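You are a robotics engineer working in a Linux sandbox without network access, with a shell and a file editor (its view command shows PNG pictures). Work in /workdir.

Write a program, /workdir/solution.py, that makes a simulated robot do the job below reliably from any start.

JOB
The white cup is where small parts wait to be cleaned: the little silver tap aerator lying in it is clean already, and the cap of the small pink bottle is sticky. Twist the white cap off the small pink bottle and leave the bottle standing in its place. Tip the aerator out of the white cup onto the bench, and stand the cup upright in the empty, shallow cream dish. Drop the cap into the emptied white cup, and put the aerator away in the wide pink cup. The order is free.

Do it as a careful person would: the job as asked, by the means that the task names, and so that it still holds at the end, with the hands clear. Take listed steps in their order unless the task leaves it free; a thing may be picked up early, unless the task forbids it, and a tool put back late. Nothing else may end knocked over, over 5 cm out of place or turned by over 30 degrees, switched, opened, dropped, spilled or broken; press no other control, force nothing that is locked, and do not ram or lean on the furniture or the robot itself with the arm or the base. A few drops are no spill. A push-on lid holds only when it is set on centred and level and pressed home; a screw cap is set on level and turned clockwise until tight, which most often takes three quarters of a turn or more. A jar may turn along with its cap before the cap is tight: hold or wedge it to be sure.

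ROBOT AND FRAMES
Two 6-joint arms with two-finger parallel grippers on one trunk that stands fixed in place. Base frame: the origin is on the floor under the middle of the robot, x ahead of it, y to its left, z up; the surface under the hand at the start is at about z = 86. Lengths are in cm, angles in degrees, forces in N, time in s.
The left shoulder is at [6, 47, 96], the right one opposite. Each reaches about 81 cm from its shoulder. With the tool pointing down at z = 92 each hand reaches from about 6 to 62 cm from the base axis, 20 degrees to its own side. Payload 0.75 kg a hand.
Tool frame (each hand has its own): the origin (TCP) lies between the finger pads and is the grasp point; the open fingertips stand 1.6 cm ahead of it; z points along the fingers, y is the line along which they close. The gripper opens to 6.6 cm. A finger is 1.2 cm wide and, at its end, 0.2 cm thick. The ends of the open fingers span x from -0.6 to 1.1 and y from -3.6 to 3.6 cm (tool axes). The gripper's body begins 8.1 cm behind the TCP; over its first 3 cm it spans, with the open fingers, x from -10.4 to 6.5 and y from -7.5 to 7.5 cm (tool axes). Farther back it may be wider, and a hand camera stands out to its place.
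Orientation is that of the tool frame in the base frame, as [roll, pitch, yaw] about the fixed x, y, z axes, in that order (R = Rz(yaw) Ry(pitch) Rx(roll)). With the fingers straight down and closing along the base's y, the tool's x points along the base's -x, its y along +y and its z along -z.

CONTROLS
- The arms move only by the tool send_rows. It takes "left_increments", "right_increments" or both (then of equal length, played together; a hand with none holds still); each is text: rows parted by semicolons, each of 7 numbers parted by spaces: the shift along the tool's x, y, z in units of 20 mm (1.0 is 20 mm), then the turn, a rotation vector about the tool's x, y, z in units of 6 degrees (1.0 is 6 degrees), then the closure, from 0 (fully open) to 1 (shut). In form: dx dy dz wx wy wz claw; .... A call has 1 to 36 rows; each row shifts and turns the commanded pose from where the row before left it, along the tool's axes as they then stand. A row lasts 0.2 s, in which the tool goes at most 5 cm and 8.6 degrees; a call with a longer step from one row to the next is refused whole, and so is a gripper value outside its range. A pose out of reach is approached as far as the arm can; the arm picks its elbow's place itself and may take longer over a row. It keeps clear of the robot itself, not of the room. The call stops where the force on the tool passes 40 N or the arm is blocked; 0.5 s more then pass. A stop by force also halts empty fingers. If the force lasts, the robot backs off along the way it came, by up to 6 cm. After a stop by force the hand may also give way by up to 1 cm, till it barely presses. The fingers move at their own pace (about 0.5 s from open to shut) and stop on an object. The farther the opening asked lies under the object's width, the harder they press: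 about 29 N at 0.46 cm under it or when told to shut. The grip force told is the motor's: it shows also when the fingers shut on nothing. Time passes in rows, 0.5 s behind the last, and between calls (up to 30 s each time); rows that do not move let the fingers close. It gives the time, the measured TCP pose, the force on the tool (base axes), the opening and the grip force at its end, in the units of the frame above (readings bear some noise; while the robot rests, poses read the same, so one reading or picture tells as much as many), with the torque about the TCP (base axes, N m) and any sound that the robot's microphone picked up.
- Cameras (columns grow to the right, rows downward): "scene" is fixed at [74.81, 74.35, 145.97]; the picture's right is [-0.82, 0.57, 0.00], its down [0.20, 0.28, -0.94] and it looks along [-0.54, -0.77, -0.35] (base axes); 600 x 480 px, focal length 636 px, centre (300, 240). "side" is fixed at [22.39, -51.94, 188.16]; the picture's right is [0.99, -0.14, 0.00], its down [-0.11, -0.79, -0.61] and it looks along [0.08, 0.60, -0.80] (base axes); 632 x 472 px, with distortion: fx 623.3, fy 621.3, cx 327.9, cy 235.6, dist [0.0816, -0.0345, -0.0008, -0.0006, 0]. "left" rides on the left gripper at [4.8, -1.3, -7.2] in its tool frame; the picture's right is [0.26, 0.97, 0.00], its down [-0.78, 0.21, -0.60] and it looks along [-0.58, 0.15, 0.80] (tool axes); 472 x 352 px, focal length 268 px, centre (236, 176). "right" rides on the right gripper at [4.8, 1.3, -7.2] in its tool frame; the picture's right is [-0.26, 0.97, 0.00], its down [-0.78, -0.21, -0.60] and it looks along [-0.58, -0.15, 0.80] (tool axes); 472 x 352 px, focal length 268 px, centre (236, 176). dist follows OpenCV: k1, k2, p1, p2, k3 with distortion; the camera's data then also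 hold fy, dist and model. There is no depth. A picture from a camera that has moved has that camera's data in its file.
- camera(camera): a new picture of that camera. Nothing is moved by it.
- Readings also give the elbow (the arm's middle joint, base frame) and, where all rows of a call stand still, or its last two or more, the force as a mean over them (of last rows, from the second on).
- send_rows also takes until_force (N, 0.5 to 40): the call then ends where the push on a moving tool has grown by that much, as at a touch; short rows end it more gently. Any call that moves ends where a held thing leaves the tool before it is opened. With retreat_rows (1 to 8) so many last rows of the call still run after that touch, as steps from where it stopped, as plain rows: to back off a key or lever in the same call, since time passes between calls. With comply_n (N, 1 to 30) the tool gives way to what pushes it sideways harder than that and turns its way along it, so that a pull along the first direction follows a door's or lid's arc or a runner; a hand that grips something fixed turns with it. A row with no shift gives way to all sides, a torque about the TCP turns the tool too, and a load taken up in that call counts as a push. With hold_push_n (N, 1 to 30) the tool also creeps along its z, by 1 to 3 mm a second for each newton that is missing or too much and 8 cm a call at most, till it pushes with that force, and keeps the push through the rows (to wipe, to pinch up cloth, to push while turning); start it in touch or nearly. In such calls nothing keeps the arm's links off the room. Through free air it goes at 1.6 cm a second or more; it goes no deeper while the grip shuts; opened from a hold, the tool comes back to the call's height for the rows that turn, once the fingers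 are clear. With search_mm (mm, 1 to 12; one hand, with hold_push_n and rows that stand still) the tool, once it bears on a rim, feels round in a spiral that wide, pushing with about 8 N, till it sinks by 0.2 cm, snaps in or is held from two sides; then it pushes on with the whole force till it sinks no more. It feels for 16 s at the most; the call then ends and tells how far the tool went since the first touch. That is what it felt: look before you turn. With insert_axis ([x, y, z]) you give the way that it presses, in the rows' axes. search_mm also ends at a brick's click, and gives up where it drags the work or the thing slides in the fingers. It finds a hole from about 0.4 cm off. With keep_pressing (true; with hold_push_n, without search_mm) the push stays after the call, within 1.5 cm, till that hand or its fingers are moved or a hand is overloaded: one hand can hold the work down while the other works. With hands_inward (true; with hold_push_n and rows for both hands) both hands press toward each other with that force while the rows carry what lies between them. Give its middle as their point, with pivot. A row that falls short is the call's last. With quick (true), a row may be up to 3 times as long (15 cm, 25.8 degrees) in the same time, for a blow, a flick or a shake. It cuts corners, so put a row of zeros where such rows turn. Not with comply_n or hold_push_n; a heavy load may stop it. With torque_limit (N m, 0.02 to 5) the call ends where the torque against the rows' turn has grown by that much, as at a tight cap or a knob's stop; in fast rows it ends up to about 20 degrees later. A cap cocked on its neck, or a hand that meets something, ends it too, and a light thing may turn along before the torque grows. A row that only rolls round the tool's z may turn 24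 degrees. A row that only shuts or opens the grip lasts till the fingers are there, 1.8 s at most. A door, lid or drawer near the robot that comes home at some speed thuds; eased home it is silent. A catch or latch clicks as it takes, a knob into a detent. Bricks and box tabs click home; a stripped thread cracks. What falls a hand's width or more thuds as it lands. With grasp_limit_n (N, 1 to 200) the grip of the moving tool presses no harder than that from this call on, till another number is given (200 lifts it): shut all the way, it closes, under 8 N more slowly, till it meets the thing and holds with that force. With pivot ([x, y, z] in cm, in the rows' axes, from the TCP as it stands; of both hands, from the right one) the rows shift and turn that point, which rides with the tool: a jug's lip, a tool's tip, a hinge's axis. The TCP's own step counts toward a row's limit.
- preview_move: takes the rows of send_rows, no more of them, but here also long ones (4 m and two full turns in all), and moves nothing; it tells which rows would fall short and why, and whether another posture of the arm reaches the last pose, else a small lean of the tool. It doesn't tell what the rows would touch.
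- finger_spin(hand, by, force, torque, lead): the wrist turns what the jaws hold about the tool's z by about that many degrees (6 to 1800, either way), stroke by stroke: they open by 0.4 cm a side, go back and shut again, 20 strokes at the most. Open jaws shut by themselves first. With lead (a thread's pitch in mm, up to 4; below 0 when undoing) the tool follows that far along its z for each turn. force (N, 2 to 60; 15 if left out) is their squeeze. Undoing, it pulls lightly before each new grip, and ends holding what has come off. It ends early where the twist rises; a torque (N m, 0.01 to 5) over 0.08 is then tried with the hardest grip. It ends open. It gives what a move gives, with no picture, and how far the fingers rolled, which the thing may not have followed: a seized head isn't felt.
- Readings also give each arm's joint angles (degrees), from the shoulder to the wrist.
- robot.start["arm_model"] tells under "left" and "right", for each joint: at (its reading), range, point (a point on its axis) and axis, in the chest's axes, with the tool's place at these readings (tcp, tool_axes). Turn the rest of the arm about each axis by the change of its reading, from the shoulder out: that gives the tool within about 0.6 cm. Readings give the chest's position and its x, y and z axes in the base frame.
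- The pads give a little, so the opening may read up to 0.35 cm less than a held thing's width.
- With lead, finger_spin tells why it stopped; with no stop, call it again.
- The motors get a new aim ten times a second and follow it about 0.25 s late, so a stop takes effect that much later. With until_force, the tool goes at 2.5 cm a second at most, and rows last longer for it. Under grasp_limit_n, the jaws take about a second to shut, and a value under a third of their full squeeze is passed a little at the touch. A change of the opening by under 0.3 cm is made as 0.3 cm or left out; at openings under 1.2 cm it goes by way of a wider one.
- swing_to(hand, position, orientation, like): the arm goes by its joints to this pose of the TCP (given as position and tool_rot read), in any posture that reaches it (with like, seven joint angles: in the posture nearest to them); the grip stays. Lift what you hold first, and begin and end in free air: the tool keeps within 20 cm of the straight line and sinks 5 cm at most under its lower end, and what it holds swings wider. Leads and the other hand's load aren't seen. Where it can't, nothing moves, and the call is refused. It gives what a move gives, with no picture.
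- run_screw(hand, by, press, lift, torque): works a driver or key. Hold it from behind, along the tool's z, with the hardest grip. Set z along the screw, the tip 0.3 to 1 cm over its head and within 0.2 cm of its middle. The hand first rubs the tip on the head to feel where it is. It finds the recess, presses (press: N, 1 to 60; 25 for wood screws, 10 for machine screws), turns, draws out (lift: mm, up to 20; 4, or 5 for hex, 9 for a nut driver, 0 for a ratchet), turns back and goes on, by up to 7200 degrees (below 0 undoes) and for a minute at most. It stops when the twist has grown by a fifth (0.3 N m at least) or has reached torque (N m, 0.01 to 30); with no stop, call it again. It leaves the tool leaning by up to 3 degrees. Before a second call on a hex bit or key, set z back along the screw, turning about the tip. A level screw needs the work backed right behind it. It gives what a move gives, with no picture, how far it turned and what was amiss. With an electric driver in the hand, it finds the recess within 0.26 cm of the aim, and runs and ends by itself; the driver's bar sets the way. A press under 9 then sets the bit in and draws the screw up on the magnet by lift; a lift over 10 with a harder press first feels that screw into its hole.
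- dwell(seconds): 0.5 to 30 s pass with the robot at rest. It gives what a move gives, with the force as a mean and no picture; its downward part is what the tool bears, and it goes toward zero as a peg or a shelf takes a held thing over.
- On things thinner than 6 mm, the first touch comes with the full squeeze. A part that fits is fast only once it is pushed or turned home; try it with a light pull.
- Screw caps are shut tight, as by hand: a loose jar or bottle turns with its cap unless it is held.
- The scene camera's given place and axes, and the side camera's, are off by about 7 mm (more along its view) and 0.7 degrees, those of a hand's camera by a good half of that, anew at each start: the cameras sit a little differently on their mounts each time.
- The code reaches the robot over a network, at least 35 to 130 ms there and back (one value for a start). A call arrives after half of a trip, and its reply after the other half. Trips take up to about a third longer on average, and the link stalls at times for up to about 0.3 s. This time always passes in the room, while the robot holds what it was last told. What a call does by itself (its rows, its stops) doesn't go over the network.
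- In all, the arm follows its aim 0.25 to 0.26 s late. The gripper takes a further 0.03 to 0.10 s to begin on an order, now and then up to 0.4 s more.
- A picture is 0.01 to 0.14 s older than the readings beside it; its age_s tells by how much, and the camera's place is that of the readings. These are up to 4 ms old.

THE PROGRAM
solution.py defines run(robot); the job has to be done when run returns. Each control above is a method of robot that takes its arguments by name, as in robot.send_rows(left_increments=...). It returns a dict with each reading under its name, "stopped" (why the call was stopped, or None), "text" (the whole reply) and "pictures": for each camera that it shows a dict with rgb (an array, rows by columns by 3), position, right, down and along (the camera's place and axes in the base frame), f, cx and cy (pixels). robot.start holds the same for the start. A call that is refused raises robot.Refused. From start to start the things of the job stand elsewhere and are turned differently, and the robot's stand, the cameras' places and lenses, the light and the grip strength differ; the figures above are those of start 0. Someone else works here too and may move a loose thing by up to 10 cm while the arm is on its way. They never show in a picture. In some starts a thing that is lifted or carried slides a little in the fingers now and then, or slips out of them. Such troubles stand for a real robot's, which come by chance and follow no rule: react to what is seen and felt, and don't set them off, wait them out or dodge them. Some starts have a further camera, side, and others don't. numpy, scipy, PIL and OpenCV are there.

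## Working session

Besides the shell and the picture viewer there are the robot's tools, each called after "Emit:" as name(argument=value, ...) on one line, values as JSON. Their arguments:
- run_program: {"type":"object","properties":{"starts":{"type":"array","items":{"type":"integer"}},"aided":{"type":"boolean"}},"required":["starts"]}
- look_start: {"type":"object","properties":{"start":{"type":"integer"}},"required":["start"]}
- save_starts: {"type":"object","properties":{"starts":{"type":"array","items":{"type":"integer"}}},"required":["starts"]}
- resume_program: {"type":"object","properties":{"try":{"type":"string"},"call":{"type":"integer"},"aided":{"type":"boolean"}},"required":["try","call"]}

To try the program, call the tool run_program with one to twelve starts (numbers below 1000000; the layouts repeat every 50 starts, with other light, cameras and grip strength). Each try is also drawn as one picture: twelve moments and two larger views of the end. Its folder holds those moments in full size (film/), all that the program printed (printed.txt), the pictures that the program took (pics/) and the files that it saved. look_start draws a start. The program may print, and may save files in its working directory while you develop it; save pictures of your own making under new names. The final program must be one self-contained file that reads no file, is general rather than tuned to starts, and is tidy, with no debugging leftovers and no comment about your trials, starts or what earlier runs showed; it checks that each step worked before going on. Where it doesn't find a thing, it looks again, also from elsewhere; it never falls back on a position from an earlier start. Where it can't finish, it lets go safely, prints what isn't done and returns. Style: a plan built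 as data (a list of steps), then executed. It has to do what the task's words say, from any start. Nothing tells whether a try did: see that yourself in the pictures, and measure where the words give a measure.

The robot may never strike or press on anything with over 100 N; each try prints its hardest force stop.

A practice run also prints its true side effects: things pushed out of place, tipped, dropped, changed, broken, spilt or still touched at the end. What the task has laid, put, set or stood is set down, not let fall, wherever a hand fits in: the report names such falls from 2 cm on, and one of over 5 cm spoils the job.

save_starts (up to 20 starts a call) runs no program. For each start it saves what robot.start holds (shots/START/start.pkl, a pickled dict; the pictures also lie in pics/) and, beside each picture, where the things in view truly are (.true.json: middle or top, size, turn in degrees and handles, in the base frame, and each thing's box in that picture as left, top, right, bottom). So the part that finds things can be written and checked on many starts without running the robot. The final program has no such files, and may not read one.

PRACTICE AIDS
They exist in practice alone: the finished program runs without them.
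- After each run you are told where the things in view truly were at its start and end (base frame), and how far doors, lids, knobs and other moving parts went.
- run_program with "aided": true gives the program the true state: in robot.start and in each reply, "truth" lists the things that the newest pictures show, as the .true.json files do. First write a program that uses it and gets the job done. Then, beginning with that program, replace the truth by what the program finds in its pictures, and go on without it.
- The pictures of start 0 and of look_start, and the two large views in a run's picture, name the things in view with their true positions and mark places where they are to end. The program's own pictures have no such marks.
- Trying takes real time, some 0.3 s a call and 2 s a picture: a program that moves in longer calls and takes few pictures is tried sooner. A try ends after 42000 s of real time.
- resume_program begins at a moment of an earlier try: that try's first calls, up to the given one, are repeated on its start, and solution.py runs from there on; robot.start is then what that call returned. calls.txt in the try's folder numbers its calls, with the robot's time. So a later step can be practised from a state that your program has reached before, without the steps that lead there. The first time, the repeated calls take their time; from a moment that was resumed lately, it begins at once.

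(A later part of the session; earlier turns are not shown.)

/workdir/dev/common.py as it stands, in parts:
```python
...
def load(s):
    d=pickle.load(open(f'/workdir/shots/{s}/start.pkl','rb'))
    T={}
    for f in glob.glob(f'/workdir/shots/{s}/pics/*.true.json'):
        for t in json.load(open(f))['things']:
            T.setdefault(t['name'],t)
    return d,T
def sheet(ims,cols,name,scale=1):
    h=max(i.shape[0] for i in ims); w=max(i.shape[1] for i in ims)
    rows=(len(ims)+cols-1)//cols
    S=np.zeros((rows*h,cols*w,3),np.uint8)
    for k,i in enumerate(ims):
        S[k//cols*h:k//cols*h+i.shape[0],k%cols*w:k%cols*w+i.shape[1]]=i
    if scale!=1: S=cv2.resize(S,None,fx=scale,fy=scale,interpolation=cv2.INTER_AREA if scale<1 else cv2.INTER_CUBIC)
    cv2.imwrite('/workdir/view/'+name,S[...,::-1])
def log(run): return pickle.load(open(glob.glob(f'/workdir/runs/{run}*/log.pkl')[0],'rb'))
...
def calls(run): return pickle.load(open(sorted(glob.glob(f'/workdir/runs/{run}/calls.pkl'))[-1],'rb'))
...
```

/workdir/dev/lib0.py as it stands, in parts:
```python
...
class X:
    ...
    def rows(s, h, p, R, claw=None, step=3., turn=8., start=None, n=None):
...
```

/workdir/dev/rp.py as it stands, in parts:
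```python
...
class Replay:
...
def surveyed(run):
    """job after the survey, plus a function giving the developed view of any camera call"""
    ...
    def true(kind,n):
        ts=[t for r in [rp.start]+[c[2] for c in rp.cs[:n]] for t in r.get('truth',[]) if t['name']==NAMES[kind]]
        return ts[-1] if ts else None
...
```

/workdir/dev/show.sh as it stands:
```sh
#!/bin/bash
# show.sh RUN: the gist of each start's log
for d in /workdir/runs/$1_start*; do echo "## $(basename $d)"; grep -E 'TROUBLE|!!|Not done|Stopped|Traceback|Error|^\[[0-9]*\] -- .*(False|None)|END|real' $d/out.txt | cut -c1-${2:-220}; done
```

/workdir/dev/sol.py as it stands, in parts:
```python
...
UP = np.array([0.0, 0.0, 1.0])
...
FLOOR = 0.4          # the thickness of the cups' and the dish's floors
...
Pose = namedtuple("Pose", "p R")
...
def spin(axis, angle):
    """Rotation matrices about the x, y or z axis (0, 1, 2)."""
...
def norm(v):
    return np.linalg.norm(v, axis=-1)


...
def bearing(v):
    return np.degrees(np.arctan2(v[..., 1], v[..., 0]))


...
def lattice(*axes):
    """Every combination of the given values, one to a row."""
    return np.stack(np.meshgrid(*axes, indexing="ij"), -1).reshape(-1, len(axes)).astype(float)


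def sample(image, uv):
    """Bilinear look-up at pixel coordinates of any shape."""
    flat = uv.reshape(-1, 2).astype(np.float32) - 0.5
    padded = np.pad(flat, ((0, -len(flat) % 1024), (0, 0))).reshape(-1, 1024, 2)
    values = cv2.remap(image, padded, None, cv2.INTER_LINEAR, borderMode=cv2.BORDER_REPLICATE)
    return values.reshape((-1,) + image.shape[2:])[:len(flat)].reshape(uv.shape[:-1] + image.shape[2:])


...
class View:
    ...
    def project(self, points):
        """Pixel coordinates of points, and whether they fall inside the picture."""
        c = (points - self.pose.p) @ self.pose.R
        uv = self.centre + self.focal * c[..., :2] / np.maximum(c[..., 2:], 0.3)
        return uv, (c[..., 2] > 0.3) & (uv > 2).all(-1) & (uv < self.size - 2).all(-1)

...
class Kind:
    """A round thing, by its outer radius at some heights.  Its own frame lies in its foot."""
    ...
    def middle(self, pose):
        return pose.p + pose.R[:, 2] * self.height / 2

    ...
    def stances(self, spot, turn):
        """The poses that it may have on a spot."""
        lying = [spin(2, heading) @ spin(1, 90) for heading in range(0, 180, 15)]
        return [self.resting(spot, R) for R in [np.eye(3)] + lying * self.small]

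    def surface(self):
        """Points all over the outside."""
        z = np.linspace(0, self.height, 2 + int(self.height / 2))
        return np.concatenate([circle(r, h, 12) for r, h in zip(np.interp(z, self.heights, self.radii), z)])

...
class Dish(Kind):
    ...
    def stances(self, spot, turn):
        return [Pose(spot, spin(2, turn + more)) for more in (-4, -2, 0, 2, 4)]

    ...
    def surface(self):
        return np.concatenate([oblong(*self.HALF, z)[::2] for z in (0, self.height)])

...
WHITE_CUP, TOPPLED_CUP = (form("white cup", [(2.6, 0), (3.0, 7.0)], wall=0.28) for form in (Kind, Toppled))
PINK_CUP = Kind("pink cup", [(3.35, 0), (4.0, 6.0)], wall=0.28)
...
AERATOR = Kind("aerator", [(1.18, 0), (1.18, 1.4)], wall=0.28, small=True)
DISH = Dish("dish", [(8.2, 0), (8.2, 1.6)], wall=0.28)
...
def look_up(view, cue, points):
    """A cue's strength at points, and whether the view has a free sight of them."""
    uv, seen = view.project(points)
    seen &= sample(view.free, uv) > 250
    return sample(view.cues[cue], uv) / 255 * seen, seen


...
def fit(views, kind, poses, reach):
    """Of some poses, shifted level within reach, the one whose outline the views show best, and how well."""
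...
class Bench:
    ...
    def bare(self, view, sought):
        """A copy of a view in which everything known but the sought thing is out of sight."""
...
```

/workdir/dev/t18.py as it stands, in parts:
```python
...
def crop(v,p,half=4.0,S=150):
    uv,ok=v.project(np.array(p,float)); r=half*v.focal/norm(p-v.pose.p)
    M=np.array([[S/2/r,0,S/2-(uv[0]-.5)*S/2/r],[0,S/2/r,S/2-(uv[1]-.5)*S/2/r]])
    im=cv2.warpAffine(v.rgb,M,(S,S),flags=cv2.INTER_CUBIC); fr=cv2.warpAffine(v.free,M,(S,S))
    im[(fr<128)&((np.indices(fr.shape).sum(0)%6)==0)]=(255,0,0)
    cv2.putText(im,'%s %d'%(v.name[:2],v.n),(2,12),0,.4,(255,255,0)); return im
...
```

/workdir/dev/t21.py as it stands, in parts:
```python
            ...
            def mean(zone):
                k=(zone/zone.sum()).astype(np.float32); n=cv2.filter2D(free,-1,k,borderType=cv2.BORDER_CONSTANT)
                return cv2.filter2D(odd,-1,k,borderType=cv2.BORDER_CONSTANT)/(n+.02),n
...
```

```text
truly, parts that move: battery tester spring contact slides from 0 (shut) to 3 (open) mm: -0 at the start, -0 to -0 on the way, -0 at the end; battery tester test button slides from 0 (shut) to 2 (open) mm: -0 at the start, -0 to -0 on the way, -0 at the end; tablet crusher lever turns from -70 (shut) to 8 (open) degrees: -70 at the start, -70 to -70 on the way, -70 at the end; electric toothbrush button slides from 0 (shut) to 2 (open) mm: -0 at the start, -0 to -0 on the way, -0 at the end; roller heater lid turns from 0 (shut) to 105 (open) degrees: -0 at the start, -0 to -0 on the way, -0 at the end; roller heater switch turns from -7 (shut) to 7 (open) degrees: -7 at the start, -7 to -7 on the way, -7 at the end; cordless water flosser dial turns from 0 (shut) to 120 (open) degrees: 0 at the start, 0 to 0 on the way, 0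 at the end; battery charger switch turns from -7 (shut) to 7 (open) degrees: -7 at the start, -7 to -7 on the way, -7 at the end
[451] real 1024 cpu 59

start 27: the program ran to its end; ended at 922 s after 655 calls; force stops 0; side effects: none; picture: runs/017_start27/film.png
truly, at the start (base frame, cm): mini rose water bottle middle [45.0, -5.0, 90.0], turned -90.0 degrees; rinsing cup middle [49.8, -19.6, 89.5], turned 92.0 degrees; care bench front strip top [43.0, 7.0, 86.0], turned -90.0 degrees; trinket dish middle [61.4, -15.3, 86.8], turned 91.0 degrees; mini rose water bottle cap middle [45.0, -5.0, 93.7], turned -90.0 degrees; tap aerator middle [49.8, -19.6, 87.1], turned 92.0 degrees; mixing cup middle [45.3, 19.4, 89.0], turned 9.0 degrees; battery tester middle [43.2, -55.0, 87.8], turned -90.0 degrees; battery tester test button middle [44.8, -58.0, 88.2], slid to -0.0 (shut 0.0, open 0.2); tablet crusher lever middle [63.0, -37.6, 94.8], turned to -70.0 degrees (shut -70.0, open 8.0); calcium tablet middle [61.0, -53.8, 86.7], turned -90.0 degrees; calcium tablet middle [61.0, -57.0, 86.7], turned -90.0 degrees; saline pod middle [63.2, 48.5, 86.9], turned -4.0 degrees; saline pod middle [63.2, 44.9, 86.9], turned -1.0 degrees; tablet dish middle [61.0, -57.0, 86.6], turned -90.0 degrees; saline pod middle [63.2, 41.3, 86.9], turned -3.0 degrees
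truly, at the end (base frame, cm): mini rose water bottle middle [44.9, -5.2, 90.0], turned -90.0 degrees; rinsing cup middle [61.7, -14.9, 89.9], turned 31.0 degrees; care bench front strip top [43.0, 7.0, 86.0], turned -90.0 degrees; trinket dish middle [61.4, -15.3, 86.8], turned 91.0 degrees; mini rose water bottle cap middle [61.8, -15.3, 87.8], turned -40.0 degrees; tap aerator middle [47.1, 19.8, 87.5], turned -91.0 degrees; mixing cup middle [45.3, 19.4, 89.0], turned 9.0 degrees; battery tester middle [43.2, -55.0, 87.8], turned -90.0 degrees; battery tester test button middle [44.8, -58.0, 88.2], slid to -0.0 (shut 0.0, open 0.2); tablet crusher lever middle [63.0, -37.6, 94.8], turned to -70.0 degrees (shut -70.0, open 8.0); calcium tablet middle [61.0, -53.8, 86.7], turned -90.0 degrees; calcium tablet middle [61.0, -57.0, 86.7], turned -90.0 degrees; saline pod middle [63.2, 48.5, 86.9], turned -4.0 degrees; saline pod middle [63.2, 44.9, 86.9], turned -1.0 degrees; tablet dish middle [61.0, -57.0, 86.6], turned -90.0 degrees; saline pod middle [63.2, 41.3, 86.9], turned -3.0 degrees
truly, parts that move: battery tester test button slides from 0 (shut) to 2 (open) mm: -0 at the start, -0 to -0 on the way, -0 at the end; tablet crusher lever turns from -70 (shut) to 8 (open) degrees: -70 at the start, -70 to -70 on the way, -70 at the end; electric toothbrush button slides from 0 (shut) to 2 (open) mm: -0 at the start, -0 to -0 on the way, -0 at the end; roller heater switch turns from -7 (shut) to 7 (open) degrees: -7 at the start, -7 to -7 on the way, -7 at the end; cordless water flosser dial turns from 0 (shut) to 120 (open) degrees: 0 at the start, 0 to 0 on the way, 0 at the end; battery charger switch turns from -7 (shut) to 7 (open) degrees: -7 at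 the start, -7 to -7 on the way, -7 at the end; battery tester spring contact slides from 0 (shut) to 3 (open) mm: -0 at the start, -0 to -0 on the way, -0 at the end; batteries drawer slides from 0 (shut) to 370 (open) mm: 0 at the start, 0 to 0 on the way, 0 at the end
[655] real 1375 cpu 83

start 28: the program ran to its end; ended at 631 s after 448 calls; force stops 0; side effects: none; picture: runs/017_start28/film.png
truly, at the start (base frame, cm): mini rose water bottle middle [40.0, -10.0, 90.0], turned -90.0 degrees; rinsing cup middle [28.4, -15.5, 89.5], turned 47.0 degrees; care bench front strip top [38.0, 2.0, 86.0], turned -90.0 degrees; trinket dish middle [56.9, -20.4, 86.8], turned 93.0 degrees; mini rose water bottle cap middle [40.0, -10.0, 93.7], turned -90.0 degrees; tap aerator middle [28.4, -15.5, 87.1], turned 47.0 degrees; mixing cup middle [42.6, 16.5, 89.0], turned 170.0 degrees; battery tester spring contact middle [35.1, -57.6, 89.0], slid to -0.0 (shut 0.0, open 0.3); battery tester middle [38.2, -60.0, 87.8], turned -90.0 degrees; tablet crusher lever middle [58.0, -42.6, 94.8], turned to -70.0 degrees (shut -70.0, open 8.0); saline pod middle [58.2, 43.5, 86.9], turned -4.0 degrees; tablet crusher middle [58.0, -46.0, 87.6], turned 0.0 degrees; calcium tablet middle [56.0, -58.8, 86.7], turned -90.0 degrees; saline pod middle [58.2, 39.9, 86.9], turned -1.0 degrees; rechargeable battery middle [56.0, -33.0, 86.7], turned -105.0 degrees; saline pod middle [58.2, 36.3, 86.9], turned -3.0 degrees
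truly, at the end (base frame, cm): mini rose water bottle middle [39.9, -10.2, 90.0], turned -90.0 degrees; rinsing cup middle [56.9, -19.9, 89.9], turned -53.0 degrees; care bench front strip top [38.0, 2.0, 86.0], turned -90.0 degrees; trinket dish middle [56.9, -20.4, 86.8], turned 93.0 degrees; mini rose water bottle cap middle [58.0, -19.6, 87.5], turned -72.0 degrees; tap aerator middle [42.3, 16.6, 87.1], turned -50.0 degrees; mixing cup middle [42.6, 16.5, 89.0], turned 170.0 degrees; battery tester spring contact middle [35.1, -57.6, 89.0], slid to -0.0 (shut 0.0, open 0.3); battery tester middle [38.2, -60.0, 87.8], turned -90.0 degrees; tablet crusher lever middle [58.0, -42.6, 94.8], turned to -70.0 degrees (shut -70.0, open 8.0); saline pod middle [58.2, 43.5, 86.9], turned -4.0 degrees; tablet crusher middle [58.0, -46.0, 87.6], turned 0.0 degrees; calcium tablet middle [56.0, -58.8, 86.7], turned -90.0 degrees; saline pod middle [58.2, 39.9, 86.9], turned -1.0 degrees; rechargeable battery middle [56.0, -33.0, 86.7], turned -105.0 degrees; saline pod middle [58.2, 36.3, 86.9], turned -3.0 degrees
truly, parts that move: battery tester spring contact slides from 0 (shut) to 3 (open) mm: -0 at the start, -0 to -0 on the way, -0 at the end; tablet crusher lever turns from -70 (shut) to 8 (open) degrees: -70 at the start, -70 to -70 on the way, -70 at the end; electric toothbrush button slides from 0 (shut) to 2 (open) mm: -0 at the start, -0 to -0 on the way, -0 at the end; roller heater switch turns from -7 (shut) to 7 (open) degrees: -7 at the start, -7 to -7 on the way, -7 at the end; nebuliser chamber lid turns from 0 (shut) to 105 (open) degrees: -0 at the start, -0 to -0 on the way, -0 at the end; roller heater lid turns from 0 (shut) to 105 (open) degrees: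 -0 at the start, -0 to -0 on the way, -0 at the end; cordless water flosser dial turns from 0 (shut) to 120 (open) degrees: 0 at the start, 0 to 0 on the way, 0 at the end; battery charger switch turns from -7 (shut) to 7 (open) degrees: -7 at the start, -7 to -7 on the way, -7 at the end
[448] real 1000 cpu 59

start 29: the program ran to its end; ended at 654 s after 479 calls; force stops 0; side effects: none; picture: runs/017_start29/film.png
truly, at the start (base frame, cm): mini rose water bottle middle [40.0, 0.0, 90.0], turned -90.0 degrees; rinsing cup middle [38.3, -18.0, 89.5], turned -2.0 degrees; care bench front strip top [38.0, 12.0, 86.0], turned -90.0 degrees; trinket dish middle [55.9, -11.7, 86.8], turned 6.0 degrees; mini rose water bottle cap middle [40.0, 0.0, 93.7], turned -90.0 degrees; tap aerator middle [38.3, -18.0, 87.1], turned -2.0 degrees; mixing cup middle [50.0, 12.8, 89.0], turned -178.0 degrees; battery tester test button middle [39.8, -53.0, 88.2], slid to -0.0 (shut 0.0, open 0.2); battery tester middle [38.2, -50.0, 87.8], turned -90.0 degrees; tablet crusher lever middle [58.0, -32.6, 94.8], turned to -70.0 degrees (shut -70.0, open 8.0); calcium tablet middle [56.0, -48.8, 86.7], turned -90.0 degrees; calcium tablet middle [56.0, -52.0, 86.7], turned -90.0 degrees; tablet dish middle [56.0, -52.0, 86.6], turned -90.0 degrees; calcium tablet middle [56.0, -55.2, 86.7], turned -90.0 degrees; saline pod middle [58.2, 46.3, 86.9], turned -3.0 degrees; saline pod middle [58.2, 49.9, 86.9], turned -1.0 degrees
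truly, at the end (base frame, cm): mini rose water bottle middle [40.2, 0.0, 90.0], turned -90.0 degrees; rinsing cup middle [56.0, -11.5, 89.9], turned -2.0 degrees; care bench front strip top [38.0, 12.0, 86.0], turned -90.0 degrees; trinket dish middle [55.9, -11.7, 86.8], turned 6.0 degrees; mini rose water bottle cap middle [56.9, -11.4, 87.5], turned 90.0 degrees; tap aerator middle [51.3, 12.7, 87.1], turned -86.0 degrees; mixing cup middle [49.7, 12.8, 89.0], turned -179.0 degrees; battery tester test button middle [39.8, -53.0, 88.2], slid to -0.0 (shut 0.0, open 0.2); battery tester middle [38.2, -50.0, 87.8], turned -90.0 degrees; tablet crusher lever middle [58.0, -32.6, 94.8], turned to -70.0 degrees (shut -70.0, open 8.0); calcium tablet middle [56.0, -48.8, 86.7], turned -90.0 degrees; calcium tablet middle [56.0, -52.0, 86.7], turned -90.0 degrees; tablet dish middle [56.0, -52.0, 86.6], turned -90.0 degrees; calcium tablet middle [56.0, -55.2, 86.7], turned -90.0 degrees; saline pod middle [58.2, 46.3, 86.9], turned -3.0 degrees; saline pod middle [58.2, 49.9, 86.9], turned -1.0 degrees
truly, parts that move: battery tester test button slides from 0 (shut) to 2 (open) mm: -0 at the start, -0 to -0 on the way, -0 at the end; tablet crusher lever turns from -70 (shut) to 8 (open) degrees: -70 at the start, -70 to -70 on the way, -70 at the end; electric toothbrush button slides from 0 (shut) to 2 (open) mm: -0 at the start, -0 to -0 on the way, -0 at the end; roller heater lid turns from 0 (shut) to 105 (open) degrees: -0 at the start, -0 to -0 on the way, -0 at the end; roller heater switch turns from -7 (shut) to 7 (open) degrees: -7 at the start, -7 to -7 on the way, -7 at the end; cordless water flosser dial turns from 0 (shut) to 120 (open) degrees: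 0 at the start, 0 to 0 on the way, 0 at the end; battery charger switch turns from -7 (shut) to 7 (open) degrees: -7 at the start, -7 to -7 on the way, -7 at the end; batteries drawer slides from 0 (shut) to 370 (open) mm: 0 at the start, 0 to 0 on the way, 0 at the end
[479] real 1033 cpu 56

start 30: the program ran to its end; ended at 588 s after 435 calls; force stops 0; side effects: none; picture: runs/017_start30/film.png
truly, at the start (base frame, cm): mini rose water bottle middle [35.0, -5.0, 90.0], turned -90.0 degrees; rinsing cup middle [32.3, -33.3, 89.5], turned -120.0 degrees; care bench front strip top [33.0, 7.0, 86.0], turned -90.0 degrees; trinket dish middle [54.4, -15.1, 86.8], turned 43.0 degrees; mini rose water bottle cap middle [35.0, -5.0, 93.7], turned -90.0 degrees; tap aerator middle [32.3, -33.3, 87.1], turned -120.0 degrees; mixing cup middle [37.5, 8.2, 89.0], turned 132.0 degrees; battery tester spring contact middle [30.1, -52.6, 89.0], slid to -0.0 (shut 0.0, open 0.3); battery tester middle [33.2, -55.0, 87.8], turned -90.0 degrees; battery tester test button middle [34.8, -58.0, 88.2], slid to -0.0 (shut 0.0, open 0.2); tablet crusher lever middle [53.0, -37.6, 94.8], turned to -70.0 degrees (shut -70.0, open 8.0); calcium tablet middle [51.0, -53.8, 86.7], turned -90.0 degrees; saline pod middle [53.2, 48.5, 86.9], turned -4.0 degrees; saline pod middle [53.2, 44.9, 86.9], turned -1.0 degrees; calcium tablet middle [51.0, -57.0, 86.7], turned -90.0 degrees; saline pod middle [53.2, 41.3, 86.9], turned -3.0 degrees
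truly, at the end (base frame, cm): mini rose water bottle middle [34.7, -5.5, 90.0], turned -92.0 degrees; rinsing cup middle [54.4, -15.1, 89.9], turned -71.0 degrees; care bench front strip top [33.0, 7.0, 86.0], turned -90.0 degrees; trinket dish middle [54.4, -15.1, 86.8], turned 43.0 degrees; tap aerator middle [37.5, 8.2, 87.1], turned -117.0 degrees; mixing cup middle [37.5, 8.2, 89.0], turned 132.0 degrees; battery tester spring contact middle [30.1, -52.6, 89.0], slid to -0.0 (shut 0.0, open 0.3); battery tester middle [33.2, -55.0, 87.8], turned -90.0 degrees; battery tester test button middle [34.8, -58.0, 88.2], slid to -0.0 (shut 0.0, open 0.2); tablet crusher lever middle [53.0, -37.6, 94.8], turned to -70.0 degrees (shut -70.0, open 8.0); calcium tablet middle [51.0, -53.8, 86.7], turned -90.0 degrees; saline pod middle [53.2, 48.5, 86.9], turned -4.0 degrees; saline pod middle [53.2, 44.9, 86.9], turned -1.0 degrees; calcium tablet middle [51.0, -57.0, 86.7], turned -90.0 degrees; saline pod middle [53.2, 41.3, 86.9], turned -3.0 degrees; tablet dish middle [51.0, -57.0, 86.6], turned -90.0 degrees
truly, parts that move: battery tester spring contact slides from 0 (shut) to 3 (open) mm: -0 at the start, -0 to -0 on the way, -0 at the end; battery tester test button slides from 0 (shut) to 2 (open) mm: -0 at the start, -0 to -0 on the way, -0 at the end; tablet crusher lever turns from -70 (shut) to 8 (open) degrees: -70 at the start, -70 to -70 on the way, -70 at the end; electric toothbrush button slides from 0 (shut) to 2 (open) mm: -0 at the start, -0 to -0 on the way, -0 at the end; roller heater lid turns from 0 (shut) to 105 (open) degrees: -0 at the start, -0 to -0 on the way, -0 at the end; roller heater switch turns from -7 (shut) to 7 (open) degrees: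 -7 at the start, -7 to -7 on the way, -7 at the end; cordless water flosser dial turns from 0 (shut) to 120 (open) degrees: 0 at the start, 0 to 0 on the way, 0 at the end; battery charger switch turns from -7 (shut) to 7 (open) degrees: -7 at the start, -7 to -7 on the way, -7 at the end
[435] real 965 cpu 61

start 31: the program ran to its end; ended at 623 s after 451 calls; force stops 0; side effects: none; picture: runs/017_start31/film.png
truly, at the start (base frame, cm): mini rose water bottle middle [35.0, -5.0, 90.0], turned -90.0 degrees; rinsing cup middle [39.1, -33.0, 89.5], turned 148.0 degrees; care bench front strip top [33.0, 7.0, 86.0], turned -90.0 degrees; trinket dish middle [47.5, -16.1, 86.8], turned 30.0 degrees; mini rose water bottle cap middle [35.0, -5.0, 93.7], turned -90.0 degrees; tap aerator middle [39.1, -33.0, 87.1], turned 148.0 degrees; mixing cup middle [38.1, 15.7, 89.0], turned 35.0 degrees; battery tester spring contact middle [30.1, -52.6, 89.0], slid to -0.0 (shut 0.0, open 0.3); battery tester middle [33.2, -55.0, 87.8], turned -90.0 degrees; battery tester test button middle [34.8, -58.0, 88.2], slid to -0.0 (shut 0.0, open 0.2); tablet crusher lever middle [53.0, -37.6, 94.8], turned to -70.0 degrees (shut -70.0, open 8.0); calcium tablet middle [51.0, -53.8, 86.7], turned -90.0 degrees; saline pod middle [53.2, 48.5, 86.9], turned -4.0 degrees; saline pod middle [53.2, 44.9, 86.9], turned -1.0 degrees; calcium tablet middle [51.0, -57.0, 86.7], turned -90.0 degrees; saline pod middle [53.2, 41.3, 86.9], turned -3.0 degrees
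truly, at the end (base frame, cm): mini rose water bottle middle [35.0, -5.0, 90.0], turned -90.0 degrees; rinsing cup middle [47.8, -16.3, 89.9], turned -152.0 degrees; care bench front strip top [33.0, 7.0, 86.0], turned -90.0 degrees; trinket dish middle [47.5, -16.1, 86.8], turned 30.0 degrees; mini rose water bottle cap middle [47.9, -16.2, 87.5], turned 98.0 degrees; tap aerator middle [36.3, 16.0, 87.1], turned 100.0 degrees; mixing cup middle [37.8, 15.8, 89.0], turned 32.0 degrees; battery tester spring contact middle [30.1, -52.6, 89.0], slid to -0.0 (shut 0.0, open 0.3); battery tester middle [33.2, -55.0, 87.8], turned -90.0 degrees; battery tester test button middle [34.8, -58.0, 88.2], slid to -0.0 (shut 0.0, open 0.2); tablet crusher lever middle [53.0, -37.6, 94.8], turned to -70.0 degrees (shut -70.0, open 8.0); calcium tablet middle [51.0, -53.8, 86.7], turned -90.0 degrees; saline pod middle [53.2, 48.5, 86.9], turned -4.0 degrees; saline pod middle [53.2, 44.9, 86.9], turned -1.0 degrees; calcium tablet middle [51.0, -57.0, 86.7], turned -90.0 degrees; saline pod middle [53.2, 41.3, 86.9], turned -3.0 degrees
truly, parts that move: battery tester spring contact slides from 0 (shut) to 3 (open) mm: -0 at the start, -0 to -0 on the way, -0 at the end; battery tester test button slides from 0 (shut) to 2 (open) mm: -0 at the start, -0 to -0 on the way, -0 at the end; tablet crusher lever turns from -70 (shut) to 8 (open) degrees: -70 at the start, -70 to -70 on the way, -70 at the end; electric toothbrush button slides from 0 (shut) to 2 (open) mm: -0 at the start, -0 to -0 on the way, -0 at the end; roller heater lid turns from 0 (shut) to 105 (open) degrees: -0 at the start, -0 to -0 on the way, -0 at the end; roller heater switch turns from -7 (shut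) to 7 (open) degrees: -7 at the start, -7 to -7 on the way, -7 at the end; cordless water flosser dial turns from 0 (shut) to 120 (open) degrees: 0 at the start, 0 to 0 on the way, 0 at the end; battery charger switch turns from -7 (shut) to 7 (open) degrees: -7 at the start, -7 to -7 on the way, -7 at the end
[451] real 1014 cpu 61
```

```bash
cd /workdir/dev; ./show.sh 017 150 | grep -v 'END\|real'; ls ../runs/017_start20 ../runs/017_start20/pics | tail -22 | tr '\n' ' '; cat > t54.py <<'E'
# the last two hand-camera pictures (into the pink and the white cup) of each start of a run
import sys,glob,cv2,numpy as np,os
from common import sheet
ims=[]
for d in sorted(glob.glob('/workdir/runs/%s_start*'%sys.argv[1])):
    fs=sorted(f for f in glob.glob(d+'/pics/*.png') if f.endswith(('left.png','right.png')))
    im=cv2.imread(fs[-1])[...,::-1][0:200,136:336].copy(); cv2.putText(im,d.split('start')[1],(3,16),0,.6,(255,255,0),2); ims.append(im)
sheet(ims,6,'a.png')
E
python3 t54.py 017
```

```text
## 017_start20
[215] TROUBLE the right arm did not get where it was sent
[220] -- lies_in ['aerator'] False
## 017_start21
## 017_start22
[262] TROUBLE the aerator keeps moving
[284] -- lies_in ['aerator'] False
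[361] TROUBLE the aerator keeps moving
[383] -- lies_in ['aerator'] False
[456] TROUBLE the aerator keeps moving
[477] -- lies_in ['aerator'] False
## 017_start23
## 017_start24
## 017_start25
## 017_start26
## 017_start27
[496] -- lies_in ['aerator'] False
[614] TROUBLE the aerator is nowhere to be seen
## 017_start28
## 017_start29
## 017_start30
## 017_start31
445_scene.json 445_scene.png 446_side.json 446_side.png 448_left.json 448_left.png 449_scene.json 449_scene.png 450_side.json 450_side.png 456_left.json 456_left.png 458_scene.json 458_scene.png 459_side.json 459_side.png 461_scene.json 461_scene.png 462_side.json 462_side.png 468_right.json 468_right.png 
```

View /workdir/view/a.png

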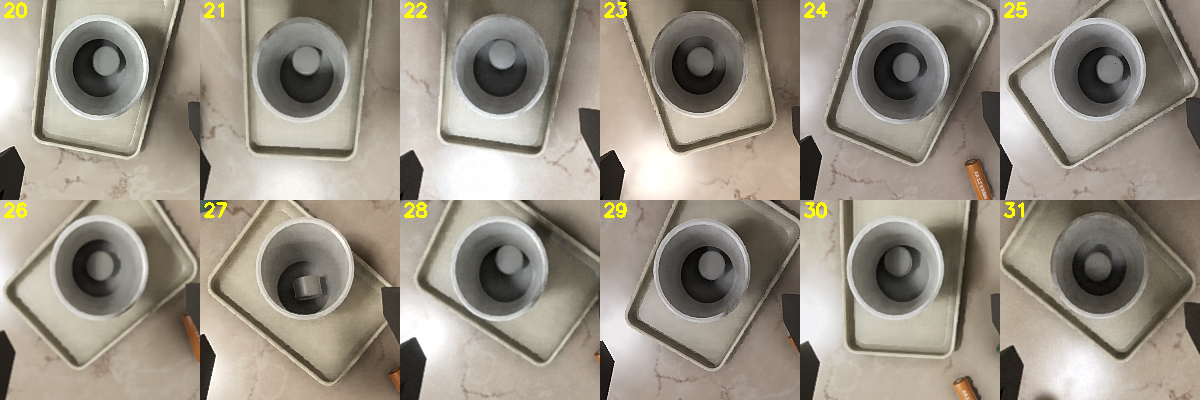

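```bash
cd /workdir/dev; F='tipping\|locate dish\|locate bottle\|locate pink\|locate white\|^\[[0-9]*\] Trouble'; echo "## 20"; sed -n '/stands_in_dish/,/== uncap/p' ../runs/017_start20/out.txt | grep -v "$F" | sed 's/ err None//' | cut -c1-150 | head -20; echo "## 22"; sed -n '/is_tipped_out/,/== uncap/p' ../runs/017_start22/out.txt | grep -v "$F" | sed 's/ err None//' | grep 'aerator' | cut -c1-150 | awk 'NR<20||NR>52' | head -40; echo "## 27"; grep 'look_into\|lies_in\|let go aer\|reach into the pink' ../runs/017_start27/out.txt | cut -c1-150
```

```text
## 20
[139] -- stands_in_dish [] True
[143]   locate aerator 3 views [ 41.23 -32.05  86.  ] [0.82]
[143] == pick_up right aerator
[143]  plan right: pick up the aerator score 8.0 q [ 23.  13. 109.   1.  57. 131.] at [ 41.1 -32.4  88. ]
[152]   locate aerator 3 views [ 41.24 -32.01  86.  ] [0.86]
[152]   glance aerator False
[166]   locate aerator 4 views [ 41.23 -31.9   86.  ] [1.03]
[171]  grasp 2.28 12.8 miss [ 0.13 -0.02 -0.24]
[172] == set_down 
[172]  plan right: set down the aerator score 12.1 q [  61.   42.   61.    1.   76. -111.] at [32.1 -0.1 87.8]
[184]  let go aerator at [32.49  0.05 86.68] w 2.26
[187] == pick_up left aerator
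[187]  plan left: pick up the aerator score 8.0 q [ 62.  42.  61.  -4.  77. 148.] at [32.5  0.5 88. ]
[196]   locate aerator 4 views [32.34 -0.12 86.  ] [1.13]
[196]   glance aerator False
[208]   locate aerator 4 views [32.39 -0.14 86.  ] [1.1]
[213]  grasp 2.21 12.6 miss [ 0.13 -0.14 -0.17]
[214] == put_in pink cup left
[214]  plan left: reach into the pink cup score 10.2 q [  29.   12.  105.   -4.   63. -124.] at [40.1 28.8 90.5]
[215] TROUBLE the right arm did not get where it was sent
## 22
[149]   locate aerator 3 views [ 37.3  -37.67  87.18] [0.84]
[149] == pick_up right aerator
[149]  plan right: pick up the aerator score 8.0 q [ 16.   3. 123.   4.  53. 138.] at [ 36.5 -37.7  88. ]
[160]   locate aerator 4 views [ 36.96 -37.3   87.18] [0.87]
[160]   glance aerator False
[170]   locate aerator 4 views [ 36.91 -37.24  87.18] [0.92]
[180]  plan right: set down the aerator score 12.4 q [62. 42. 61.  4. 76. 94.] at [29.9  1.2 87.7]
[192]  let go aerator at [29.48  1.5  87.24] w 1.33
[195] == pick_up left aerator
[195]  plan left: pick up the aerator score 8.1 q [63. 37. 69. -2. 72. 33.] at [29.8  1.3 88.1]
[205]   locate aerator 4 views [29.09  1.   87.18] [0.89]
[205]   glance aerator False
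[213]   locate aerator 4 views [29.65  1.62 86.  ] [0.83]
[213]  plan left: pick up the aerator score 8.0 q [ 64.  37.  69.  -2.  72. -27.] at [29.7  1.2 88. ]
[220]   locate aerator 4 views [29.56  1.67 86.  ] [0.7]
[220]   glance aerator False
[228]   locate aerator 4 views [29.11  1.11 87.18] [0.95]
[228]  plan left: pick up the aerator score 8.0 q [63. 37. 70. -2. 72. 33.] at [29.8  1.5 88. ]
[235]   locate aerator 4 views [29.08  1.14 87.18] [0.8]
[409]   locate aerator 4 views [29.58  1.63 86.  ] [0.88]
[409]  plan left: pick up the aerator score 8.0 q [ 64.  37.  70.  -2.  72. -27.] at [29.6  1.2 88. ]
[416]   locate aerator 4 views [29.59  1.67 86.  ] [0.7]
[416]   glance aerator False
[424]   locate aerator 4 views [29.15  1.12 87.18] [0.94]
[424]  plan left: pick up the aerator score 8.0 q [63. 37. 70. -2. 72. 33.] at [29.8  1.5 88. ]
[431]   locate aerator 4 views [29.39  0.96 87.18] [0.77]
[431]   glance aerator False
[439]   locate aerator 4 views [29.51  1.61 86.  ] [0.82]
[439]  plan left: pick up the aerator score 8.0 q [ 64.  37.  70.  -2.  72. -17.] at [29.6  1.2 88. ]
[446]   locate aerator 4 views [29.02  1.05 87.18] [0.7]
[446]   glance aerator False
[456]   locate aerator 4 views [29.34  0.95 87.18] [0.92]
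[456] TROUBLE the aerator keeps moving
[477] -- lies_in ['aerator'] False
[480]   locate aerator 2 views [28.98  0.71 87.18] [0.79]
[480] == pick_up left aerator
[480]  plan left: pick up the aerator score 8.0 q [64. 37. 69. -2. 73. 33.] at [29.7  1.1 88. ]
[489]   locate aerator 4 views [29.15  0.95 87.18] [0.91]
[489]   glance aerator False
[503]   locate aerator 4 views [29.58  1.67 86.  ] [0.85]
## 27
[194]  let go aerator at [36.97 -2.92 86.62] w 2.21
[220]  plan left: reach into the pink cup score 10.2 q [  37.   28.   80.   -4.   71. -144.] at [44.8 19.2 90.5]
[242]  let go aerator at [45.46 19.29 89.26] w 2.24
[260]   look_into pink cup 0.061
[260] -- lies_in ['aerator'] True
[472]   look_into white cup 0.124
[472] -- lies_in ['cap'] True
[490]   look_into pink cup 0.058
[496]   look_into pink cup 0.060
[496] -- lies_in ['aerator'] False
[509]   look_into white cup 0.124
[509] -- lies_in ['cap'] True
[622]   look_into pink cup 0.061
[622] -- lies_in ['aerator'] True
[638]   look_into pink cup 0.062
[638] -- lies_in ['aerator'] True
[651]   look_into white cup 0.122
[651] -- lies_in ['cap'] True
```

```bash
cd /workdir/dev; cat > t55.py <<'E'
from rp import *
from t18 import crop
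np.set_printoptions(precision=1,suppress=True,linewidth=200)
st,cs=calls('017_start20')
for n in (214,215):
    nm,kw,r=cs[n-1]; print(n,nm,{k:(v if not isinstance(v,str) else v.count(';')+1) for k,v in kw.items()},np.array(r['right_joint angles']),r['right_position'],r['right_ft_force'])
prev=[c for c in cs[:214] if 'right_increments' in c[1] or c[1].get('hand')=='right'][-1]; print(prev[0],prev[1] if prev[0]=='swing_to' else '')
print(cs[214][2]['text'][:300])
job,view=surveyed('017_start22'); ims=[]
for g in job.groups:
    if g[-1] in (205,213,228,503): ims+=[crop(view(n),np.array([29.4,1.3,87]),3,130) for n in g]
job,view=surveyed('017_start27')
for n in (260,490,496): ims.append(crop(view(n),np.array([45.3,19.4,88]),4.5,130))
sheet(ims,8,'a.png')
E
python3 t55.py; grep -h look_into ../runs/01[5-7]_*/out.txt | awk '{print $3,$5}' | sort | awk '{a[$1]=a[$1]" "$2} END{for(k in a)print k,a[k]}' | sed 's/0\././g' | cut -c1-330
```

```text
214 send_rows {'left_increments': 4} [66.   7.9  0.  71.3 -3.2 85.3 14.3] [25.28, -6.51, 111.27] [3.2, 5.8, 0.9]
215 send_rows {'right_increments': 34} [ 81.9  10.    0.   69.8 -31.4  77.  -58.6] [22.79, -0.93, 114.27] [1.0, 3.0, 7.5]
swing_to {'hand': 'right', 'position': [25.14652003396368, -6.832028611852942, 112.66778415677294], 'like': [65.86691234791869, 8.406908985630091, 0.0, 70.87908880630431, -3.047891100264807, 85.2854525898926, 14.043972187526316], 'orientation': [178.75760405080453, 17.521801957232803, -128.71803638792588]}
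clock: 347.4
left_position: [32.72, 0.18, 91.11]
left_tool_rot: [-176.4, 2.0, -93.6]
left_ft_force: [1.6, -2.9, -6.6]
left_wrist_torque: [-0.2, -0.19, 0.0]
left_finger_gap: 2.21
left_grasp_force: 12.3
left_joint angles: [61.8, 40.7, 0.0, 56.7, -4.1, 82.4, 148.6]
left_elbow: [17.38, 25.8, 114.88]
rig
white  .027 .028 .095 .097 .098 .099 .099 .103 .111 .115 .116 .116 .117 .117 .118 .120 .122 .122 .123 .124 .124 .132 .137 .137 .138 .146 .146 .147 .147 .148 .159 .160 .162 .165 .165 .171 .172 .172 .182 .182 .182 .183 .194 .194 .197 .198 .200 .205 .208
pink  .026 .027 .027 .027 .027 .028 .028 .028 .029 .030 .031 .034 .058 .060 .061 .061 .062 .083 .083 .090 .090 .092 .097 .098 .101 .101 .101 .102 .103 .104 .105 .106 .106 .107 .110 .114 .116 .117 .117 .118 .119 .119 .119 .120 .121 .121 .122 .122 .122 .124 .124 .125 .126 .131 .131 .131 .133 .133 .143 .147 .148 .151 .153 .176 .182
```

View /workdir/view/a.png

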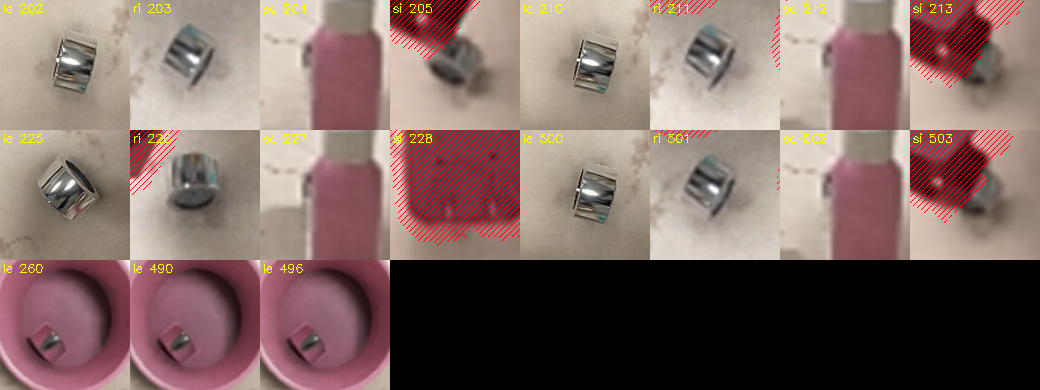

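```bash
cd /workdir/dev; cat > t56.py <<'E'
from rp import *
import re,glob
def detail(view, cup, pose):
    span = np.arange(-4, 4, 0.08)
    floor = lattice(span, span, [FLOOR]).reshape(len(span), len(span), 3)
    eye = view.pose.p - pose.p
    mouth = floor + (eye - floor) * (cup.height - FLOOR) / (eye[2] - FLOOR)
    uv = view.project(pose.p + floor)[0]
    out = np.maximum(norm(floor[..., :2]) - cup.radii[0], norm(mouth[..., :2]) - cup.radius)
    seen = (out < -cup.wall - 0.4) & (sample(view.free, uv) > 250)
    light = np.log(sample(view.rgb, uv) + np.float32(8)).mean(-1)
    d = np.abs(cv2.GaussianBlur(light, (0, 0), 1) - cv2.GaussianBlur(light, (0, 0), 2))
    return np.percentile(d[seen],[96,98,99]) if seen.sum()>500 else np.zeros(3)
for run in sys.argv[1:]:
    job,view=surveyed(run)
    txt=open('/workdir/runs/%s/out.txt'%run).read()
    for n,c,v in re.findall(r'\[(\d+)\]   look_into (\w+) cup ([\d.]+)',txt):
        cup=PINK_CUP if c=='pink' else WHITE_CUP; V=view(int(n))
        p=job.things[PINK_CUP] if c=='pink' else Pose(job.things[DISH].p+[0,0,.4],np.eye(3))
        pose,m=fit([V],cup,[p],1.5)
        print(run,n,c,v,*detail(V,cup,pose).round(3),'%.2f'%m,flush=True)
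E
cd ../runs; A=$(ls -d 015_* 016_* | grep -v 59); B=$(ls -d 017_*); cd ../dev; (python3 t56.py $A > /tmp/d1.txt 2>&1 &); python3 t56.py $B > /tmp/d2.txt 2>&1; sleep 20; cat /tmp/d1.txt /tmp/d2.txt | awk '$4<0.045{n++; for(i=5;i<8;i++) if($i>m[i])m[i]=$i} END{print "empty",n,m[5],m[6],m[7]}'; cat /tmp/d1.txt /tmp/d2.txt | awk '$4>0.045' | sort -k6,6n | head -9
python3 - <<'E'
import sys; sys.path.insert(0,'/workdir/dev')
from rp import *
st,cs=calls('017_start20'); t=cs[214][2]['text']; print([l for l in t.split('\n') if not l.startswith(('left_','right_','chest','clock'))])
job,view=surveyed('017_start22')
for g in ([210,211,212,213],[500,501,502,503]):
    V=[job.bench.bare(view(n),AERATOR) for n in g]; spot=np.array([29.5,1.5,86])
    for v in V[:2]+V[3:]:
        a=fit([v],AERATOR,AERATOR.stances(spot,0)[:1],1); b=fit([v],AERATOR,AERATOR.stances(spot,0)[1:],1)
        print(v.name,'d%.0f'%norm(v.pose.p-spot),'flat %.2f'%a[1],AERATOR.middle(a[0]).round(1),'lying %.2f'%b[1],AERATOR.middle(b[0]).round(1),bearing(b[0].R[:,2]).round())
E
```

```text
empty 14 0.034 0.039 0.043
015_start58 504 white 0.208 0.02 0.026 0.046 0.11
017_start27 260 pink 0.061 0.061 0.086 0.131 0.62
017_start27 490 pink 0.058 0.057 0.086 0.136 0.62
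017_start27 496 pink 0.060 0.057 0.091 0.135 0.61
017_start27 622 pink 0.061 0.062 0.094 0.138 0.63
017_start27 638 pink 0.062 0.059 0.095 0.133 0.61
015_start53 431 white 0.095 0.095 0.102 0.107 0.44
015_start50 527 white 0.099 0.098 0.105 0.112 0.50
015_start53 461 white 0.097 0.097 0.107 0.116 0.42
['right hand out of reach, approached as far as the arm can: row 18 (row 18: the arm would meet the other arm; short by 0.3 cm and 3.0 degrees)', "right joints allow a turn about the tool's z of: [150.0, 0.0]"]
left d15 flat 0.26 [29.4  1.8 86.7] lying 0.25 [29.9  1.7 87.2] 75.0
right d36 flat 0.30 [29.9  1.6 86.7] lying 0.33 [29.8  1.5 87.2] 60.0
side d116 flat 0.34 [29.7  0.8 86.7] lying 0.29 [29.8  1.  87.2] 90.0
left d15 flat 0.27 [29.6  1.7 86.7] lying 0.24 [29.9  1.7 87.2] 75.0
right d36 flat 0.30 [29.7  1.6 86.7] lying 0.32 [29.7  1.5 87.2] 60.0
side d116 flat 0.36 [29.7  0.6 86.7] lying 0.32 [29.7  1.  87.2] 90.0
```

```bash
cd /workdir/dev; grep -c . /dev/null; python3 - <<'E'
import sys,glob,os,re; sys.path.insert(0,'/workdir/dev')
from rp import *
n=0
for d in sorted(glob.glob('/workdir/runs/01[267]_*')):
    st,cs=calls(os.path.basename(d))
    hits=[(k+1,re.findall(r'short by [^)]*',c[2].get('text',''))[:1]) for k,c in enumerate(cs) if 'would meet' in c[2].get('text','')]
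    if hits: print(os.path.basename(d),hits[:5])
E
cat > t57.py <<'E'
# collect close views of the aerator on the bench with its true stance
from rp import *
out=[]
for run in sys.argv[2:]:
    job,view=surveyed(run)
    for g in job.groups:
        a=job.true(AERATOR,g[-1])
        if run=='017_start22':
            if not 200<g[-1]<505: continue
            a=dict(centre=[29.6,1.5,87.2],tilt=90)
        elif not a or a['centre'][2]>87.3 or not any(t['name']=='tap aerator' for n in g for t in job.robot.robot.cs[n-1][2].get('truth',[])): continue
        p=np.array(a['centre'])
        if norm((p-job.things[PINK_CUP].p)[:2])<4 or norm((p-job.things[WHITE_CUP].p)[:2])<2: continue
        V=[view(n) for n in g]; V=[v for v in V if look_up(v,'ridge',p+AERATOR.surface())[1].mean()>.2]
        if not V: continue
        for v in V: v.arm=None; v.cues=None
        out.append((run,g[-1],p,a['tilt'],V))
pickle.dump(out,open(sys.argv[1],'wb')); print(len(out))
E
(python3 t57.py /tmp/aer1.pkl 016_start108 016_start100 016_start104 016_start109 016_start110 016_start119 017_start22 015_start50 015_start53 &) ; python3 t57.py /tmp/aer2.pkl 012_start{8,9,10,11,12,13,14,15,16,17}; sleep 30; ls -la /tmp/aer?.pkl
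```

```text
0
017_start20 [(215, ['short by 0.3 cm and 3.0 degrees'])]
125
77
-rw-r--r-- 1 agent agent 302023854 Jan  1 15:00 /tmp/aer1.pkl
-rw-r--r-- 1 agent agent 159812477 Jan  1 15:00 /tmp/aer2.pkl
```

```bash
cd /workdir/dev; cat > t58.py <<'E'
from off import *
import sol
D=pickle.load(open('/tmp/aer%s.pkl'%sys.argv[1],'rb'))
base=Kind.outline
def variant(angles,zs):
    def outline(self,eye):
        p,d=base(self,eye)
        if angles and norm(eye[:2])>0.5*norm(eye)+self.radius:
            s=np.array([spin(2,bearing(eye)+a)[:,0]*self.radius+z*self.height*UP for a in angles for z in zs])
            p,d=np.concatenate([p,s]),np.concatenate([d,np.tile(UP,(len(s),1))])
        return p,d
    return outline
res={}
for name,(an,zs) in {'base':((),()),'s10':((-40,-20,0,20,40),(.35,.65)),'s14':((-54,-36,-18,0,18,36,54),(.35,.65))}.items():
    Kind.outline=variant(an,zs); rows=[]
    for run,n,p,tilt,V in D:
        spot=p*[1,1,0]+[0.2,-0.2,86]; S=AERATOR.stances(spot,0)
        a=fit(V,AERATOR,S[:1],.75); b=fit(V,AERATOR,S[1:],.75); lying=45<tilt<135
        t,f=(b,a) if lying else (a,b)
        rows.append((lying,min(norm(v.pose.p-p) for v in V),t[1],t[1]-f[1],norm((AERATOR.middle(t[0])-p)[:2]),run=='017_start22'))
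        for v in V: v.edges={}
    res[name]=np.array(rows,float)
pickle.dump(res,open('/tmp/res%s.pkl'%sys.argv[1],'wb'))
E
(python3 t58.py 1 &) ; python3 t58.py 2; while pgrep -f t58.py >/dev/null; do sleep 3; done; cat > t59.py <<'E'
import pickle,numpy as np
A,B=(pickle.load(open('/tmp/res%d.pkl'%k,'rb')) for k in (1,2))
for name in A:
    r=np.vstack([A[name],B[name]])
    for lab,m in (('lying close',(r[:,0]==1)&(r[:,1]<22)&(r[:,5]==0)),('s22',r[:,5]==1),('lying far',(r[:,0]==1)&(r[:,1]>=22)&(r[:,5]==0)),('flat close',(r[:,0]==0)&(r[:,1]<22)),('flat far',(r[:,0]==0)&(r[:,1]>=22))):
        x=r[m]; print('%-5s %-12s n%3d score med %.2f min %.2f | margin med %.2f min %.2f wrong %d | err med %.2f max %.2f'%(name,lab,len(x),np.median(x[:,2]),x[:,2].min(),np.median(x[:,3]),x[:,3].min(),(x[:,3]<0).sum(),np.median(x[:,4]),x[:,4].max()))
E
python3 t59.py
```

```text
base  lying close  n 18 score med 0.36 min 0.28 | margin med 0.13 min -0.05 wrong 2 | err med 0.28 max 0.55
base  s22          n 32 score med 0.28 min 0.24 | margin med 0.07 min 0.01 wrong 0 | err med 0.28 max 0.68
base  lying far    n 26 score med 0.43 min 0.31 | margin med 0.14 min -0.08 wrong 3 | err med 0.29 max 1.13
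base  flat close   n 40 score med 0.48 min 0.34 | margin med 0.22 min 0.11 wrong 0 | err med 0.22 max 0.47
base  flat far     n 86 score med 0.48 min 0.23 | margin med 0.13 min -0.12 wrong 14 | err med 0.27 max 0.75
s10   lying close  n 18 score med 0.35 min 0.29 | margin med 0.14 min -0.01 wrong 1 | err med 0.27 max 0.55
s10   s22          n 32 score med 0.27 min 0.23 | margin med 0.04 min 0.01 wrong 0 | err med 0.29 max 0.32
s10   lying far    n 26 score med 0.38 min 0.29 | margin med 0.13 min -0.03 wrong 3 | err med 0.28 max 1.13
s10   flat close   n 40 score med 0.43 min 0.32 | margin med 0.19 min 0.05 wrong 0 | err med 0.22 max 0.52
s10   flat far     n 86 score med 0.37 min 0.21 | margin med 0.08 min -0.17 wrong 17 | err med 0.29 max 0.73
s14   lying close  n 18 score med 0.36 min 0.29 | margin med 0.15 min -0.00 wrong 1 | err med 0.27 max 0.50
s14   s22          n 32 score med 0.27 min 0.23 | margin med 0.04 min -0.00 wrong 2 | err med 0.28 max 0.33
s14   lying far    n 26 score med 0.38 min 0.30 | margin med 0.13 min -0.01 wrong 2 | err med 0.28 max 1.13
s14   flat close   n 40 score med 0.42 min 0.32 | margin med 0.19 min 0.04 wrong 0 | err med 0.23 max 0.47
s14   flat far     n 86 score med 0.36 min 0.21 | margin med 0.08 min -0.16 wrong 17 | err med 0.31 max 0.73
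```

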